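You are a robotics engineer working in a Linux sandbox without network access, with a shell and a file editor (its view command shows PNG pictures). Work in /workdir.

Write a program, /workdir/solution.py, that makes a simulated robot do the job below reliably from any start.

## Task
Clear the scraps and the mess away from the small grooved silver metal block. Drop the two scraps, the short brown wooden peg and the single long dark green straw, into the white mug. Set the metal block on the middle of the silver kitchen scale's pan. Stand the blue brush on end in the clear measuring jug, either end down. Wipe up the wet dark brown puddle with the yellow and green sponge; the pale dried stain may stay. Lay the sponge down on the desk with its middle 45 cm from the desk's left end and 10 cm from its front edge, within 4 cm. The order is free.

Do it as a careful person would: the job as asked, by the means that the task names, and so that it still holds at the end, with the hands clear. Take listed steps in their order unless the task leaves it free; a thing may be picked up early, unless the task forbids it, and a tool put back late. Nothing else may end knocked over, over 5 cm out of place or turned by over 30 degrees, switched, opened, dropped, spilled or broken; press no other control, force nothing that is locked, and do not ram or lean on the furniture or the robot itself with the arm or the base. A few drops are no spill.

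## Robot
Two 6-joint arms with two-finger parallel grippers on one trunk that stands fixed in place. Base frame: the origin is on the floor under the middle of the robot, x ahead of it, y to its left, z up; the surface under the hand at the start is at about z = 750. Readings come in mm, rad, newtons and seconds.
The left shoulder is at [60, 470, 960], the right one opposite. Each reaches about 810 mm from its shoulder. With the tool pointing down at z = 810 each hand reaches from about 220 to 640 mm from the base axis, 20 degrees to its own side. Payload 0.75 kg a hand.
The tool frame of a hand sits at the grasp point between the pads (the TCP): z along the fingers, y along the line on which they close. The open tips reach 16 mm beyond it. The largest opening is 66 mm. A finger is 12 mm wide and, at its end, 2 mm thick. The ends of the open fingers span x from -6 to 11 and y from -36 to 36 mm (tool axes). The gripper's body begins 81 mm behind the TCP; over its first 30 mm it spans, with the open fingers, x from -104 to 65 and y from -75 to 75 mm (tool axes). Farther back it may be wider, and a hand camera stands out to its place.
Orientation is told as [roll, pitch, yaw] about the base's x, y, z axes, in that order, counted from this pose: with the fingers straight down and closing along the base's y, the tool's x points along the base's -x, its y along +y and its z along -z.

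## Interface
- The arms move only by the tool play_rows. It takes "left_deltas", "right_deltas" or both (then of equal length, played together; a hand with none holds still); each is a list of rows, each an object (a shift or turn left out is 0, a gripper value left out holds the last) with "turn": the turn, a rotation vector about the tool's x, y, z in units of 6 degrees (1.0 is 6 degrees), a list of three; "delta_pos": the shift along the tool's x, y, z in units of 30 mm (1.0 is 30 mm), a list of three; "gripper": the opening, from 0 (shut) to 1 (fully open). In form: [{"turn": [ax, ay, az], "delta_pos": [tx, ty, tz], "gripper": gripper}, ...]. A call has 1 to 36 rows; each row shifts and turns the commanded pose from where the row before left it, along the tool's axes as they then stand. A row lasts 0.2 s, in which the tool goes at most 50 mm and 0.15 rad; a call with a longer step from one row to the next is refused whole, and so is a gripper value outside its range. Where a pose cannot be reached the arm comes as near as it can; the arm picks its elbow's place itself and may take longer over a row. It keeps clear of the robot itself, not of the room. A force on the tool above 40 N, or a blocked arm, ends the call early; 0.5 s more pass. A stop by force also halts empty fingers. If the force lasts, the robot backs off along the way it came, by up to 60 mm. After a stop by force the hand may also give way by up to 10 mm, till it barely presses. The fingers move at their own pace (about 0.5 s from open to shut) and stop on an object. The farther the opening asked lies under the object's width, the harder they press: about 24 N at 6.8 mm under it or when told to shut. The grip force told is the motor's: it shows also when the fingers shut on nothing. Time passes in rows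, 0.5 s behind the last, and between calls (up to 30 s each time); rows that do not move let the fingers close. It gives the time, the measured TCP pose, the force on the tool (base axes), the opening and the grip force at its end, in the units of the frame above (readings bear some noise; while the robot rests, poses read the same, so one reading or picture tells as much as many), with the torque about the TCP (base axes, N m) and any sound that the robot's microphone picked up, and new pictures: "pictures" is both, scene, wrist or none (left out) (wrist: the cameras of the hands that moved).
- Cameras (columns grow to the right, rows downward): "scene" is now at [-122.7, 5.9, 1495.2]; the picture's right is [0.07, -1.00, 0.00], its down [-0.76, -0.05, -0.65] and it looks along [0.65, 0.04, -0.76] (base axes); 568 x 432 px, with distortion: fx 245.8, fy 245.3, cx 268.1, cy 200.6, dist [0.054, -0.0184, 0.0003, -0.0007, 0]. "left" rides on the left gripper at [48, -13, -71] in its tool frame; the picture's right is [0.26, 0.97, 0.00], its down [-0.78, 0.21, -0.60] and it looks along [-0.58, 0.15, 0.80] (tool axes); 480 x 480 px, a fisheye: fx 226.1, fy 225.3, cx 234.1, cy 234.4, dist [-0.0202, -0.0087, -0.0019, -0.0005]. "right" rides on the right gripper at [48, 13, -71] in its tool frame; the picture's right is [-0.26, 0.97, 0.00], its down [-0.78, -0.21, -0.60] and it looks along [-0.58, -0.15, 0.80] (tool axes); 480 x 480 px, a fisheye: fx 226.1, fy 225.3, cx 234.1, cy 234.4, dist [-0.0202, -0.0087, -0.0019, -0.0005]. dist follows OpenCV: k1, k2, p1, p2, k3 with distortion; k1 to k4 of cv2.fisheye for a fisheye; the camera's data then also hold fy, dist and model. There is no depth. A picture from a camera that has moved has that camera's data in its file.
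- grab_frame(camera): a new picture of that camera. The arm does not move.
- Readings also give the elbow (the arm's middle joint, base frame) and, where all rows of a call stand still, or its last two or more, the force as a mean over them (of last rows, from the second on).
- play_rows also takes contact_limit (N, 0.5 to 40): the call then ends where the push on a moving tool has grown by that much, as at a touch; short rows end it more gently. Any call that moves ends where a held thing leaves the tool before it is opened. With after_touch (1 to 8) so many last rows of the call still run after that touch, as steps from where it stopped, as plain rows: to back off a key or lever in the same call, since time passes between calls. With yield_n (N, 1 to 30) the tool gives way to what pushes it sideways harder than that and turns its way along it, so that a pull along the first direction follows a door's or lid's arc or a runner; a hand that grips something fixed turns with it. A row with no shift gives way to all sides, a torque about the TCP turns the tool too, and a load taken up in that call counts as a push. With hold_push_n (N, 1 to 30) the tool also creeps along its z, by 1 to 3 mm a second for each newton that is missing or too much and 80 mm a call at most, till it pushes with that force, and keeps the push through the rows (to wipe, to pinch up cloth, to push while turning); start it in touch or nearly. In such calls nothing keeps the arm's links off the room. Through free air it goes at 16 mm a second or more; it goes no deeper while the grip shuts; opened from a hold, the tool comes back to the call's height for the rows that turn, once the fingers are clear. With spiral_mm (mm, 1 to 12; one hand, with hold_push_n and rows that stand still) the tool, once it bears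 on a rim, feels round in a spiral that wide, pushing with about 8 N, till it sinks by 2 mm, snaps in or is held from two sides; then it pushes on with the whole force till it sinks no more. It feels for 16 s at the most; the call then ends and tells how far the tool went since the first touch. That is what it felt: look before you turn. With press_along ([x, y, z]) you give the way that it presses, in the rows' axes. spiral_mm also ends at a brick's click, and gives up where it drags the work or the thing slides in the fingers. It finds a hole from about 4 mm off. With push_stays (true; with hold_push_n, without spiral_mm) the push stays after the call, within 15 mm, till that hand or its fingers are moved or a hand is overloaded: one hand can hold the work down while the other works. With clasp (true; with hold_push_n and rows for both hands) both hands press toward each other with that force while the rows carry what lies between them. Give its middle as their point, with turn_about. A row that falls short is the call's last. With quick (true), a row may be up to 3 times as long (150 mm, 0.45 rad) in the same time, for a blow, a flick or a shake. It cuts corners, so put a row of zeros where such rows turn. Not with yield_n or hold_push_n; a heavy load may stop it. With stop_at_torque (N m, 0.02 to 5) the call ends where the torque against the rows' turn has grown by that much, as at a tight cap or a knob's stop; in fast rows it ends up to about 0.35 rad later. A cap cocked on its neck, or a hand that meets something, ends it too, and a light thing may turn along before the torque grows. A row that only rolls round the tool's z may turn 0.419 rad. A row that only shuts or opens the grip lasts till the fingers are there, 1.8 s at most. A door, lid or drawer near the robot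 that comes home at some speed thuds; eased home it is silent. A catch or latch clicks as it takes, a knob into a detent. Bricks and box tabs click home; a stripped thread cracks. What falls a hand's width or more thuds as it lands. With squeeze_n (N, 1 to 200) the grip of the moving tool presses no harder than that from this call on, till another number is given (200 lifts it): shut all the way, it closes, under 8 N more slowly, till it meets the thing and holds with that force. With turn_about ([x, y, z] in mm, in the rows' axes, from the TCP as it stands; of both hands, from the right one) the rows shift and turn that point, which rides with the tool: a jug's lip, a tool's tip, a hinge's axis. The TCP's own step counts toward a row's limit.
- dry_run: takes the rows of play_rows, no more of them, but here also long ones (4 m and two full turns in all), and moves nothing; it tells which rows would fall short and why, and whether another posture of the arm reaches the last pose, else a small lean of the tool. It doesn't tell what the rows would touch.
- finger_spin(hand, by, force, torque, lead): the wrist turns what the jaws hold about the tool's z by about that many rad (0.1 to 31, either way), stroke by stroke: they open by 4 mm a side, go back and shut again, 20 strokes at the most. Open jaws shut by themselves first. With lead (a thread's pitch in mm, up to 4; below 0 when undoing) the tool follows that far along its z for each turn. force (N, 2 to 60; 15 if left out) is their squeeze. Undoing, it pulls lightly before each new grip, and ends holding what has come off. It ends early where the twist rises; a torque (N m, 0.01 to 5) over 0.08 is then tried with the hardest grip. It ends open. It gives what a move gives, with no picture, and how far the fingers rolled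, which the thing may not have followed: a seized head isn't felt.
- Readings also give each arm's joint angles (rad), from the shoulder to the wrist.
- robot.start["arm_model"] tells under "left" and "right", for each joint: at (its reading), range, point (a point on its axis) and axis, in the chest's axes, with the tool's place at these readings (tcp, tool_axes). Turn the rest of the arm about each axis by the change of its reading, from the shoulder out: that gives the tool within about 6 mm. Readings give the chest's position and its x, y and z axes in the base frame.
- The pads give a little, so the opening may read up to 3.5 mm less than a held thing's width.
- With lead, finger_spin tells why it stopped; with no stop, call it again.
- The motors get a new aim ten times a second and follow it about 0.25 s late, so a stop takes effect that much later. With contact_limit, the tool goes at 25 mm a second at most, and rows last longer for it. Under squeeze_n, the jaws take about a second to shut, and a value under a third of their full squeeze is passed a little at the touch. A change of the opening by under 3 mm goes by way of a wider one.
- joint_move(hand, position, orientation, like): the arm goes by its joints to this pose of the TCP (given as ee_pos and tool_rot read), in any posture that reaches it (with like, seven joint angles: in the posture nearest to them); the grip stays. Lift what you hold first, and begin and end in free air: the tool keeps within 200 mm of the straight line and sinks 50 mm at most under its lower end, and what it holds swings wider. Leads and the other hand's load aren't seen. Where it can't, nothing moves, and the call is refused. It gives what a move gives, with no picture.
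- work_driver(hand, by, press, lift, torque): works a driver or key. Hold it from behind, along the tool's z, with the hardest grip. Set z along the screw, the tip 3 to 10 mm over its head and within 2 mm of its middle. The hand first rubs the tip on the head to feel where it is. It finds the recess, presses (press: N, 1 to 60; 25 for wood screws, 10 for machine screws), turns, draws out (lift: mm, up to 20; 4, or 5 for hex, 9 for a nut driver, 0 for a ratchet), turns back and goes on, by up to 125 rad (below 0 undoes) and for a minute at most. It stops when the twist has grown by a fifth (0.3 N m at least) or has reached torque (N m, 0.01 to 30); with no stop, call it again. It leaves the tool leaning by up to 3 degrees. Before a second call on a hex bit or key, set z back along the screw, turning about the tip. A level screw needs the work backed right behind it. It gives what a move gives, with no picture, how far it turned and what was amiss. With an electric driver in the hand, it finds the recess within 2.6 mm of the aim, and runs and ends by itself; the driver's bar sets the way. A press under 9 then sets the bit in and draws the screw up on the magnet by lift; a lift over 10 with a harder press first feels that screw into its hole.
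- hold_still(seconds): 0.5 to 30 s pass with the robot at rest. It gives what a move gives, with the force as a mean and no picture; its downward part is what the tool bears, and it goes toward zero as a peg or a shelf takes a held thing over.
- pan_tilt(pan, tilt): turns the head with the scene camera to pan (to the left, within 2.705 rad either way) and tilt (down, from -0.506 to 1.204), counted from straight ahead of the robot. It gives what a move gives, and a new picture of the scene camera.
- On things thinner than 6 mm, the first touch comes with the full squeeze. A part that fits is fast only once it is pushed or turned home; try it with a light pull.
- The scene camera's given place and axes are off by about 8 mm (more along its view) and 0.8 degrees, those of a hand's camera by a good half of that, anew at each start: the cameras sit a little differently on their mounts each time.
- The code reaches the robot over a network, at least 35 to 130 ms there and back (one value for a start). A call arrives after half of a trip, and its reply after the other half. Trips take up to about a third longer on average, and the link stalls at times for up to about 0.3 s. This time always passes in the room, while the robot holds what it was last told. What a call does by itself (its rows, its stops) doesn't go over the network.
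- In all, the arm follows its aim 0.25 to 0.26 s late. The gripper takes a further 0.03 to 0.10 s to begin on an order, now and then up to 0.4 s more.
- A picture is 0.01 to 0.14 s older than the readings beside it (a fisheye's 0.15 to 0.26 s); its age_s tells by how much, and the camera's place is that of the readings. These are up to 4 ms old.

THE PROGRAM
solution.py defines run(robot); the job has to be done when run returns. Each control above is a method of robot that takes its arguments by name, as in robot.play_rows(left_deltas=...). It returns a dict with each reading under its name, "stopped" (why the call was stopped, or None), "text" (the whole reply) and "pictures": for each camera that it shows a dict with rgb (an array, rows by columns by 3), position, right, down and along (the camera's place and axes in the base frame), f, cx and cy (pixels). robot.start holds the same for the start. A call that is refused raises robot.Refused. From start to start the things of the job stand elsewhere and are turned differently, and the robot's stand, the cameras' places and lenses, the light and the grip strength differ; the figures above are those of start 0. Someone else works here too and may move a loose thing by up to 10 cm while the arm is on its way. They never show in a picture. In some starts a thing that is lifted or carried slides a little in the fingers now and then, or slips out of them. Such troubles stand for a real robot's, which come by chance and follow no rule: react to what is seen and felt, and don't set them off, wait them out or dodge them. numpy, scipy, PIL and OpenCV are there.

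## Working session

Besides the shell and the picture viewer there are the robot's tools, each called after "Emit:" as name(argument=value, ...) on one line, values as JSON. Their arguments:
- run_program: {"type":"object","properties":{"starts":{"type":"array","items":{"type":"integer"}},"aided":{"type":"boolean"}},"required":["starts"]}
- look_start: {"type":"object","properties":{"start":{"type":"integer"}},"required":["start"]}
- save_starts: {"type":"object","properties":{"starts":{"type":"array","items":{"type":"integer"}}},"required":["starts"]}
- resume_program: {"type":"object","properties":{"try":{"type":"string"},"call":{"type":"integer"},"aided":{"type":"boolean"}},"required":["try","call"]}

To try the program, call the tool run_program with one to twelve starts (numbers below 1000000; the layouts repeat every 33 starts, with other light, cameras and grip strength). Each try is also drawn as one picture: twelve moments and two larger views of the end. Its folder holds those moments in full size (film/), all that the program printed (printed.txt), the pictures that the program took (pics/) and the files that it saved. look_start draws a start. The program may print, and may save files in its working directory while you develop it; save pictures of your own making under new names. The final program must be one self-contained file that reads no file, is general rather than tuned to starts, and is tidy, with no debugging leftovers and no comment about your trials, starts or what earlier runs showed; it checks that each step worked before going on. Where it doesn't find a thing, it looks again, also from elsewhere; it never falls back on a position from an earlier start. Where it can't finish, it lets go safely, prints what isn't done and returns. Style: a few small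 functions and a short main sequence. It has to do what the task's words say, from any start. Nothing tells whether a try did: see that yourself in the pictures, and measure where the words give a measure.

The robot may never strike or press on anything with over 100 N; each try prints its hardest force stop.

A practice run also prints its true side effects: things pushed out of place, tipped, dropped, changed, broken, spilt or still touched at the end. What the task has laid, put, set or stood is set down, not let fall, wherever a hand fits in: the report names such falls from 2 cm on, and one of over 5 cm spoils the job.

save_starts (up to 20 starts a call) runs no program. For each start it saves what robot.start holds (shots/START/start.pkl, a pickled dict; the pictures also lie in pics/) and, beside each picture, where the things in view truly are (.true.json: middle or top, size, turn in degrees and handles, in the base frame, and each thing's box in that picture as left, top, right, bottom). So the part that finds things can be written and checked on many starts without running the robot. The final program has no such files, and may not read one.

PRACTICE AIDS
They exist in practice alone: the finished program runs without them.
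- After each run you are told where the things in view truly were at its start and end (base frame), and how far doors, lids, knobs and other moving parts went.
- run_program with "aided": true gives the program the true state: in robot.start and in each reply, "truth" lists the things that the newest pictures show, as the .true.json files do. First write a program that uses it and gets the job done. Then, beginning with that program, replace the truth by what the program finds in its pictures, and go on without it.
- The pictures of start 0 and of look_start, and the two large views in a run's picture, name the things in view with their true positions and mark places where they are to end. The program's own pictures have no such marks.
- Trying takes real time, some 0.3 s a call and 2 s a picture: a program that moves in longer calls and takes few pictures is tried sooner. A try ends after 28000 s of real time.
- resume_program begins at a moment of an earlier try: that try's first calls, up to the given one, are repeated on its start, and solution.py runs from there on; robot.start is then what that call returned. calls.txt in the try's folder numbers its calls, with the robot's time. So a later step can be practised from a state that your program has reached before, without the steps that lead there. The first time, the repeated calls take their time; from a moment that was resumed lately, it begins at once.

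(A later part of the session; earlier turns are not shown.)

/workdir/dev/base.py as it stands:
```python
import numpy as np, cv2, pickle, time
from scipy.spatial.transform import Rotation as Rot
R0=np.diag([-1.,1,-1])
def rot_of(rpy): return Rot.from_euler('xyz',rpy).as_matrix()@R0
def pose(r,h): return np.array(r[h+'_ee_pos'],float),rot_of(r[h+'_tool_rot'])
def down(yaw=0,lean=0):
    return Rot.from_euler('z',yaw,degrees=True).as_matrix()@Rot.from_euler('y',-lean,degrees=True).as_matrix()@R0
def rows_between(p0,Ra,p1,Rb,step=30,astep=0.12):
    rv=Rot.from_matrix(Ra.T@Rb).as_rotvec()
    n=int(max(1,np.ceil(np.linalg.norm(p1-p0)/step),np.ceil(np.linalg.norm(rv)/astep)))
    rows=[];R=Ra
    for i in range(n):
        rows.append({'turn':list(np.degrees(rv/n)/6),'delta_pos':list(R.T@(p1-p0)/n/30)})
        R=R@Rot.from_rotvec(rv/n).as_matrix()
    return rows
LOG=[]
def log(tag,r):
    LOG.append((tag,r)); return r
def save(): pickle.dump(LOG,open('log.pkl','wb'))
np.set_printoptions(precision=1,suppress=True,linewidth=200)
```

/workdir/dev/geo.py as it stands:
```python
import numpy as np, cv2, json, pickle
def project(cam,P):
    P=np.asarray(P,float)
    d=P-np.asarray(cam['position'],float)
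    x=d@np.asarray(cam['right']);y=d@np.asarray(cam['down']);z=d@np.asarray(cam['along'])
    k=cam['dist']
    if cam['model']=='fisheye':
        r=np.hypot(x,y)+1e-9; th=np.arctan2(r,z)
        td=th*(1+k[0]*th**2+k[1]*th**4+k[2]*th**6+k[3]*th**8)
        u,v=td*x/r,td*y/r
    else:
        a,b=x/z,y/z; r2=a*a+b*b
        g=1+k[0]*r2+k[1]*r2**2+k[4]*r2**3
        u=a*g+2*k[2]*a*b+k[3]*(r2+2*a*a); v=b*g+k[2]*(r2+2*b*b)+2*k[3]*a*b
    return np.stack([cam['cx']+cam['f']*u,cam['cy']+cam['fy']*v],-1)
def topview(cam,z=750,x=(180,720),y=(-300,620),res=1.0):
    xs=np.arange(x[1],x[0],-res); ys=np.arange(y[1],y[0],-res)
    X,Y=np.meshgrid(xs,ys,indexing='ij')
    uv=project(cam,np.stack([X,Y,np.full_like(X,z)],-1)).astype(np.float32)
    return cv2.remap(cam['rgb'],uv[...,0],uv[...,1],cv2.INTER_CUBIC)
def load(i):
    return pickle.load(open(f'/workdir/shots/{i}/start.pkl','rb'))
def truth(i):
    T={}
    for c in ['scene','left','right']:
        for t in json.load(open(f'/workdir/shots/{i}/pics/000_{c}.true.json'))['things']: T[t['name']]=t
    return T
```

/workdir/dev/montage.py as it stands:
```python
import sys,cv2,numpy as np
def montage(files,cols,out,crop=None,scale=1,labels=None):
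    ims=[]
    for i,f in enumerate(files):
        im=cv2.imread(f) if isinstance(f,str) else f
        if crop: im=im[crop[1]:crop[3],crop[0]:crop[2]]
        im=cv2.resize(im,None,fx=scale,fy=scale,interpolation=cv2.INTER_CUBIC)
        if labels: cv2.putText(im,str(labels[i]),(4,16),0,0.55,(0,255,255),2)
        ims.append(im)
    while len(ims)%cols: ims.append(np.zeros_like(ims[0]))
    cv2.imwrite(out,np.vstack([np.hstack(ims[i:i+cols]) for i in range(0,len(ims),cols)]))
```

View /workdir/view/a.png

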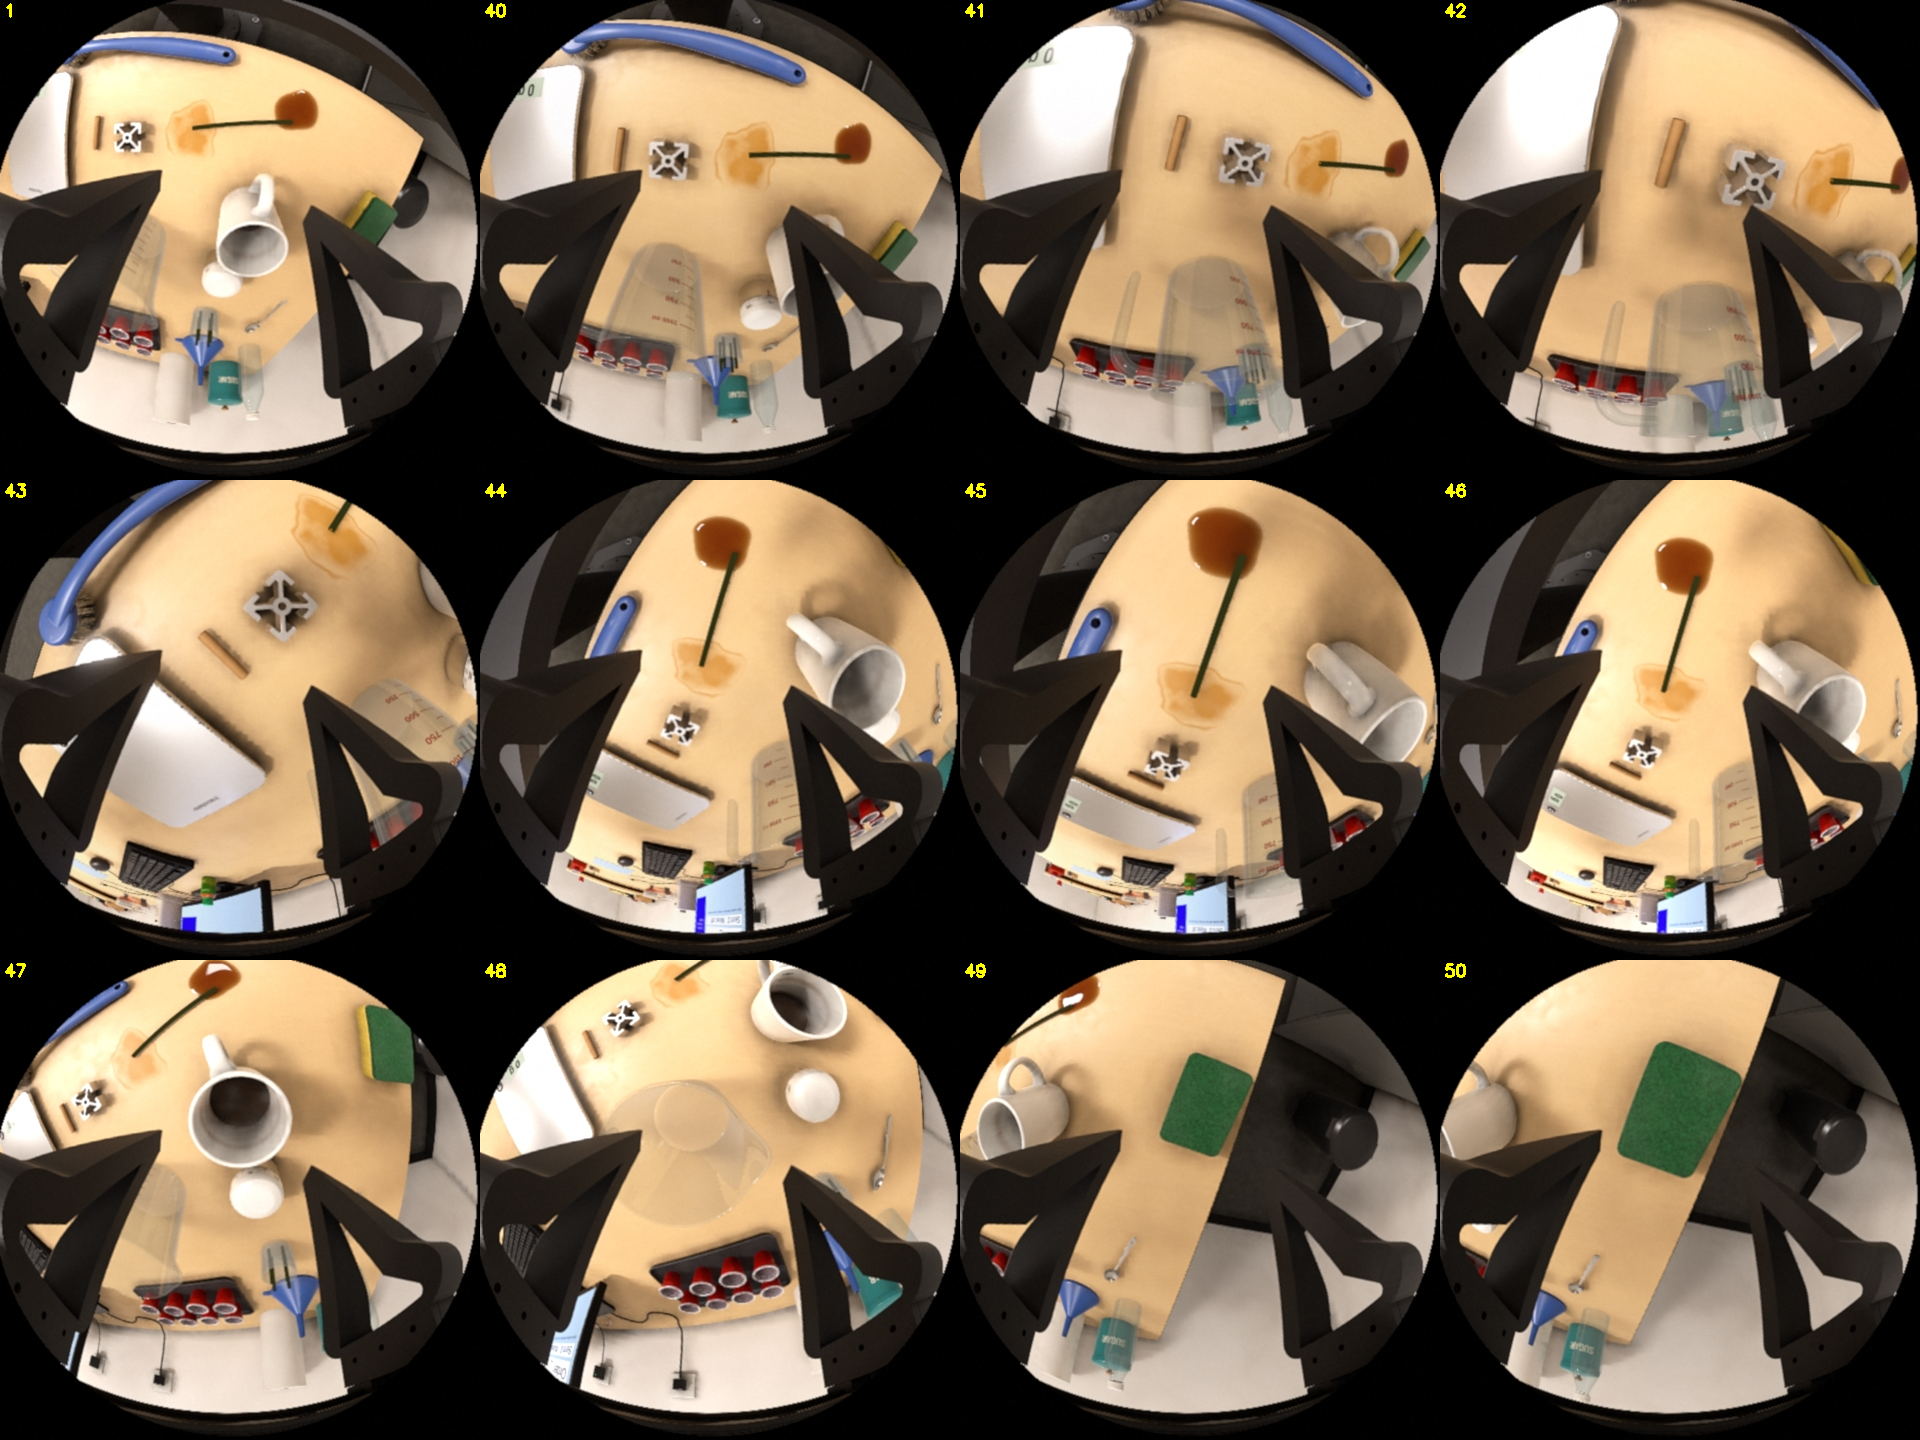

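View /workdir/view/b.png

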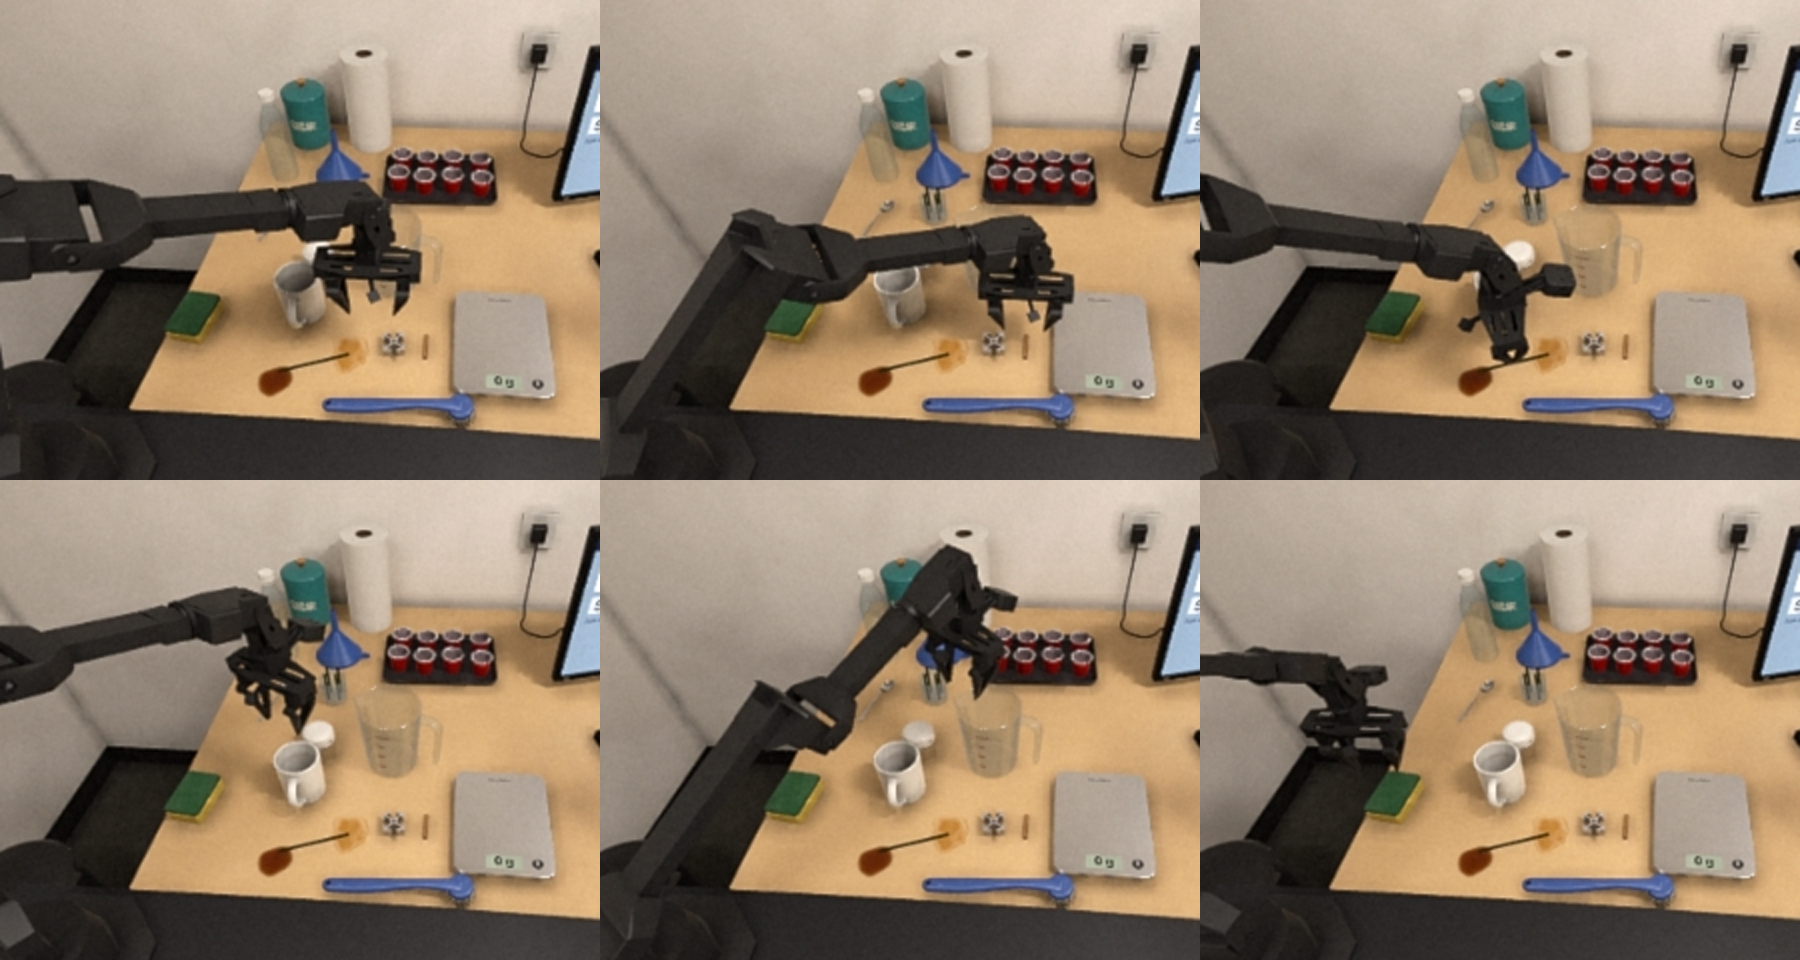

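```bash
cd /workdir && cat > dev/chk1.py <<'E'
import sys; sys.path.insert(0,'dev')
from montage import *
from geo import *
L=pickle.load(open('runs/003_start0/log.pkl','rb'))
ims=[]
for tag,r in L:
    if 'left' in r.get('pictures',{}):
        c=r['pictures']['left']
        im=topview(c,z=753,x=(190,560),y=(-100,520),res=1.3)[...,::-1].copy()
        def P(x,y): return (int((520-y)/1.3),int((560-x)/1.3))
        a=np.radians(110)
        cv2.line(im,P(319+61*np.cos(a),218+61*np.sin(a)),P(319-61*np.cos(a),218-61*np.sin(a)),(255,0,255),1)
        cv2.line(im,P(340,25),P(388,25),(255,0,255),1)
        cv2.line(im,P(210,500),P(210,-100),(255,0,255),1);cv2.line(im,P(210,500),P(600,500),(255,0,255),1)
        cv2.circle(im,P(362,82),14,(255,0,255),1)
        cv2.circle(im,P(*c['position'][:2]),3,(0,0,255),-1)
        ims.append(im)
montage(ims[1:],4,'view/a.png')
print(L[3][1]['truth'])
E
python3 dev/chk1.py
```

```text
[{'name': 'dowel', 'centre': [364.0, 25.0, 754.0], 'size': [9.0, 9.0, 49.0], 'yaw': -90.0, 'tilt': 90, 'foot_top_z': [749.0, 760.0]}, {'name': 'mug', 'centre': [418.0, 259.0, 797.0], 'size': [116.0, 78.0, 95.0], 'yaw': -177.0, 'tilt': 0, 'foot_top_z': [750.0, 845.0], 'handles': [[365.0, 256.0, 805.0]]}, {'name': 'long drinking straw', 'centre': [319.0, 218.0, 753.0], 'size': [6.0, 6.0, 123.0], 'yaw': 20.0, 'tilt': 90, 'foot_top_z': [749.0, 757.0]}, {'name': 'aluminium offcut', 'centre': [362.0, 82.0, 760.0], 'size': [38.0, 38.0, 20.0], 'yaw': 8.0, 'tilt': 0, 'foot_top_z': [750.0, 770.0]}, {'name': 'kitchen scale pan', 'top': [398.0, -110.0, 768.0], 'size': [146.0, 140.0], 'yaw': -90.0}, {'name': 'dish brush', 'centre': [240.0, 60.0, 770.0], 'size': [250.0, 50.0, 39.0], 'yaw': -90.0, 'tilt': 0, 'foot_top_z': [750.0, 789.0], 'handles': [[239.0, 125.0, 763.0]]},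 {'name': 'measuring jug', 'centre': [521.0, 88.0, 822.0], 'size': [173.0, 120.0, 145.0], 'yaw': -107.0, 'tilt': 0, 'foot_top_z': [750.0, 895.0], 'handles': [[497.0, 11.0, 830.0]]}, {'name': 'sponge', 'centre': [395.0, 453.0, 766.0], 'corners': [[443.0, 477.0, 753.0], [354.0, 488.0, 753.0], [347.0, 429.0, 767.0], [436.0, 418.0, 779.0]], 'top_z': 782.0}, {'name': 'desk front strip', 'top': [340.0, -450.0, 750.0], 'size': [1120.0, 240.0], 'yaw': -90.0}, {'name': 'kitchen scale', 'centre': [380.0, -110.0, 759.0], 'size': [170.0, 220.0, 18.0], 'yaw': -90.0, 'tilt': 0, 'foot_top_z': [750.0, 768.0]}, {'name': 'kitchen scale tare button', 'centre': [294.0, -165.0, 769.0], 'handles': [[294.0, -165.0, 771.0]], 'moves': 'slides', 'axis': [0.0, 0.0, -1.0], 'now': -0.0, 'shut_open': [0.0, 2.0]}, {'name': 'dial', 'centre': [540.0, 250.0, 798.0], 'moves': 'turns', 'axis': [0.0, 0.0, -1.0], 'pivot': [540.0, 250.0, 789.0], 'now': 0.0, 'shut_open': [0.0, 355.0]}, {'name': 'kitchen timer', 'centre': [540.0, 250.0, 767.0], 'size': [62.0, 62.0, 34.0], 'yaw': -90.0, 'tilt': 0, 'foot_top_z': [750.0, 784.0]}, {'name': 'short stirring straw', 'centre': [688.0, 238.0, 794.0], 'size': [6.0, 6.0, 70.0], 'yaw': -90.0, 'tilt': 0, 'foot_top_z': [759.0, 829.0]}, {'name': 'short stirring straw', 'centre': [688.0, 262.0, 794.0], 'size': [6.0, 6.0, 70.0], 'yaw': -90.0, 'tilt': 0, 'foot_top_z': [759.0, 829.0]}, {'name': 'short stirring straw', 'centre': [712.0, 238.0, 794.0], 'size': [6.0, 6.0, 70.0], 'yaw': -90.0, 'tilt': 0, 'foot_top_z': [759.0, 829.0]}]
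```

View /workdir/view/a.png

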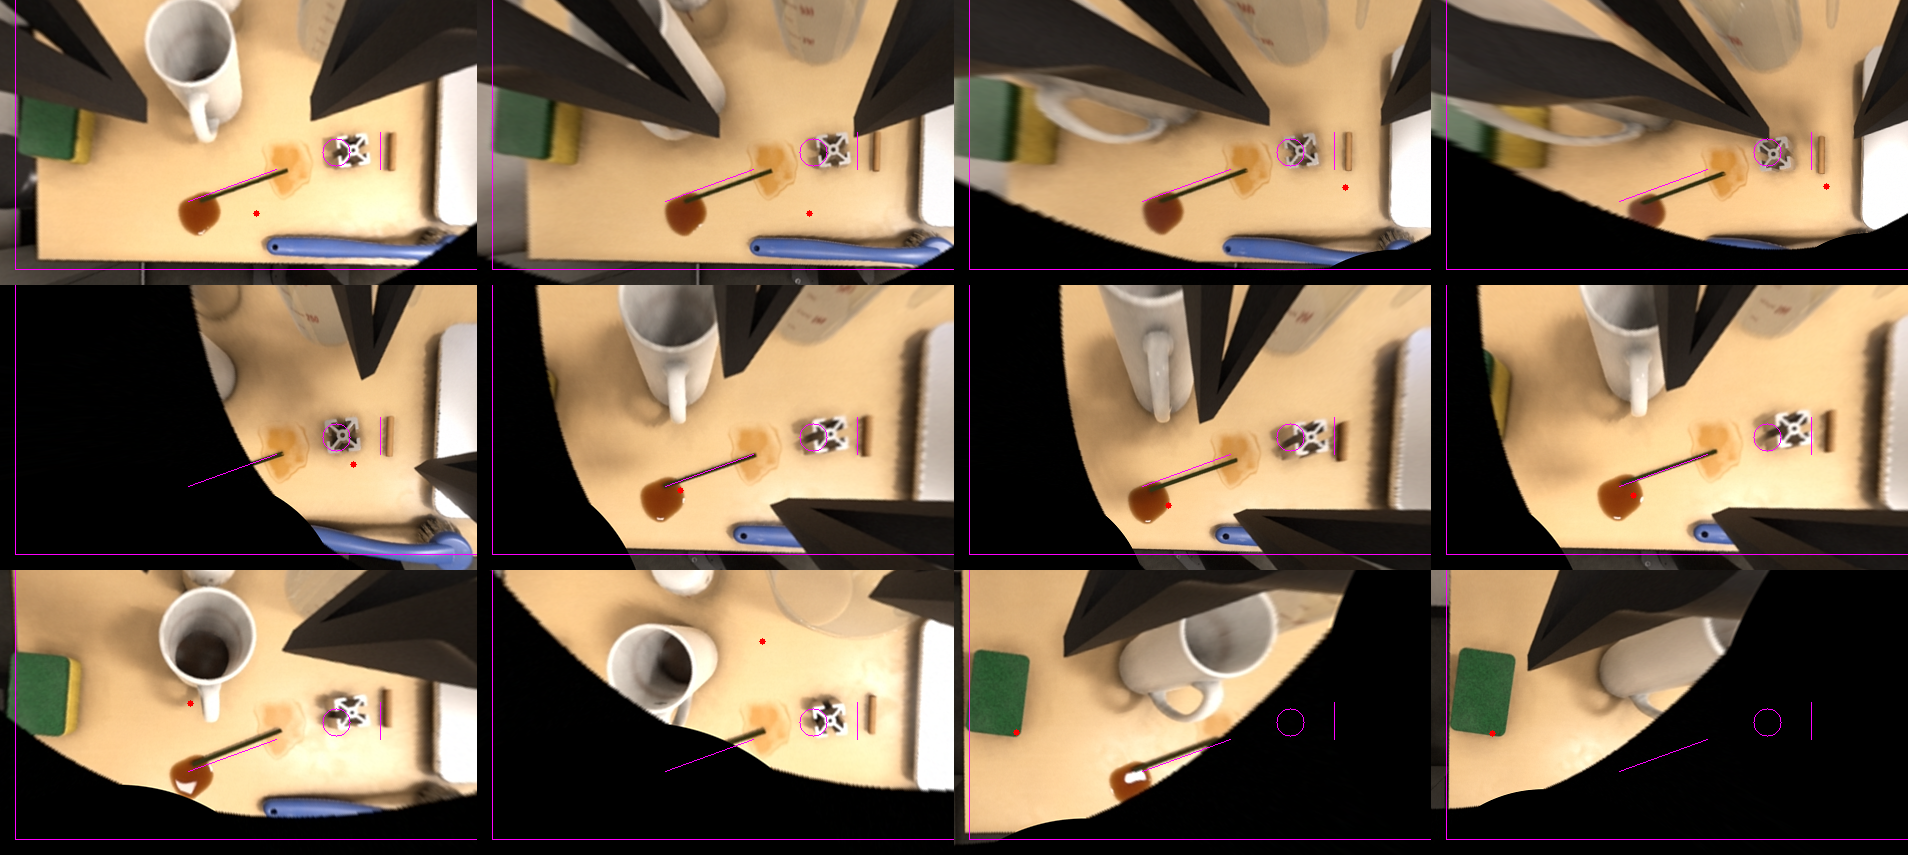

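```bash
cd /workdir && cat >> dev/base.py <<'E'
class Hand:
    def __init__(s,robot,h):
        s.robot,s.h=robot,h; s.r=robot.start; s.p,s.R=pose(s.r,h)
    def go(s,p1,R1=None,pic='none',step=30,grip=None,tag='go',still=0,**k):
        p1=np.array(p1,float); R1=s.R if R1 is None else R1
        rows=rows_between(s.p,s.R,p1,R1,step)
        if grip is not None: rows[0]['gripper']=grip
        rows+=[{}]*still
        for i in range(0,len(rows),36):
            s.r=s.robot.play_rows(**{s.h+'_deltas':rows[i:i+36]},pictures=pic if i+36>=len(rows) else 'none',**k)
        s.p,s.R=p1,R1
        s.r['cmd']=(s.h,p1,R1); log(tag,s.r)
        q,Q=pose(s.r,s.h)
        print(s.r['t'],s.h,tag,'cmd',p1,'err',q-p1,np.degrees(Rot.from_matrix(Q@R1.T).as_rotvec()),s.r['stopped'],s.r[s.h+'_wrist_force'],s.r[s.h+'_grip_width'],s.r[s.h+'_grip_force'])
        return s.r
def things(r): return {t['name']:t for t in r['truth']}
E
cat > dev/exp2.py <<'E'
def run(robot):
    r=log('start',robot.start); T=things(r)
    o=np.array(T['desk front strip']['top'])-[340,-450,750]
    L,Rr=Hand(robot,'left'),Hand(robot,'right')
    Rr.go([250,-450,1100],down(0))
    L.go([250,600,1050],down(0))
    log('scene',robot.pan_tilt(pan=0.3,tilt=0.9))
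    for p,yaw,lean in [([330,200,980],0,0),([330,200,900],0,0),([330,200,900],-45,0),([300,180,900],-90,0),([300,140,920],-135,0),([330,150,930],45,0),
                       ([330,120,880],-45,0),([320,130,840],-45,0),([350,60,900],-45,0),([350,60,850],-45,20),([300,150,950],-60,25),([300,150,950],-60,-20),([260,330,920],-60,0),([330,200,900],0,0)]:
        L.go(np.array(p)+o+[0,0,25],down(yaw,lean))
        L.go(np.array(p)+o,down(yaw,lean),'wrist',still=1)
    L.go([250,600,1050],down(0))
    for p,yaw,lean in [([340,-30,950],45,0),([330,0,900],60,0),([330,0,860],90,0),([330,0,900],0,0),([340,60,880],60,20)]:
        Rr.go(np.array(p)+o+[0,0,25],down(yaw,lean))
        Rr.go(np.array(p)+o,down(yaw,lean),'wrist',still=1)
    save()
E
cat dev/base.py dev/exp2.py > solution.py
```

```text
(no output)
```

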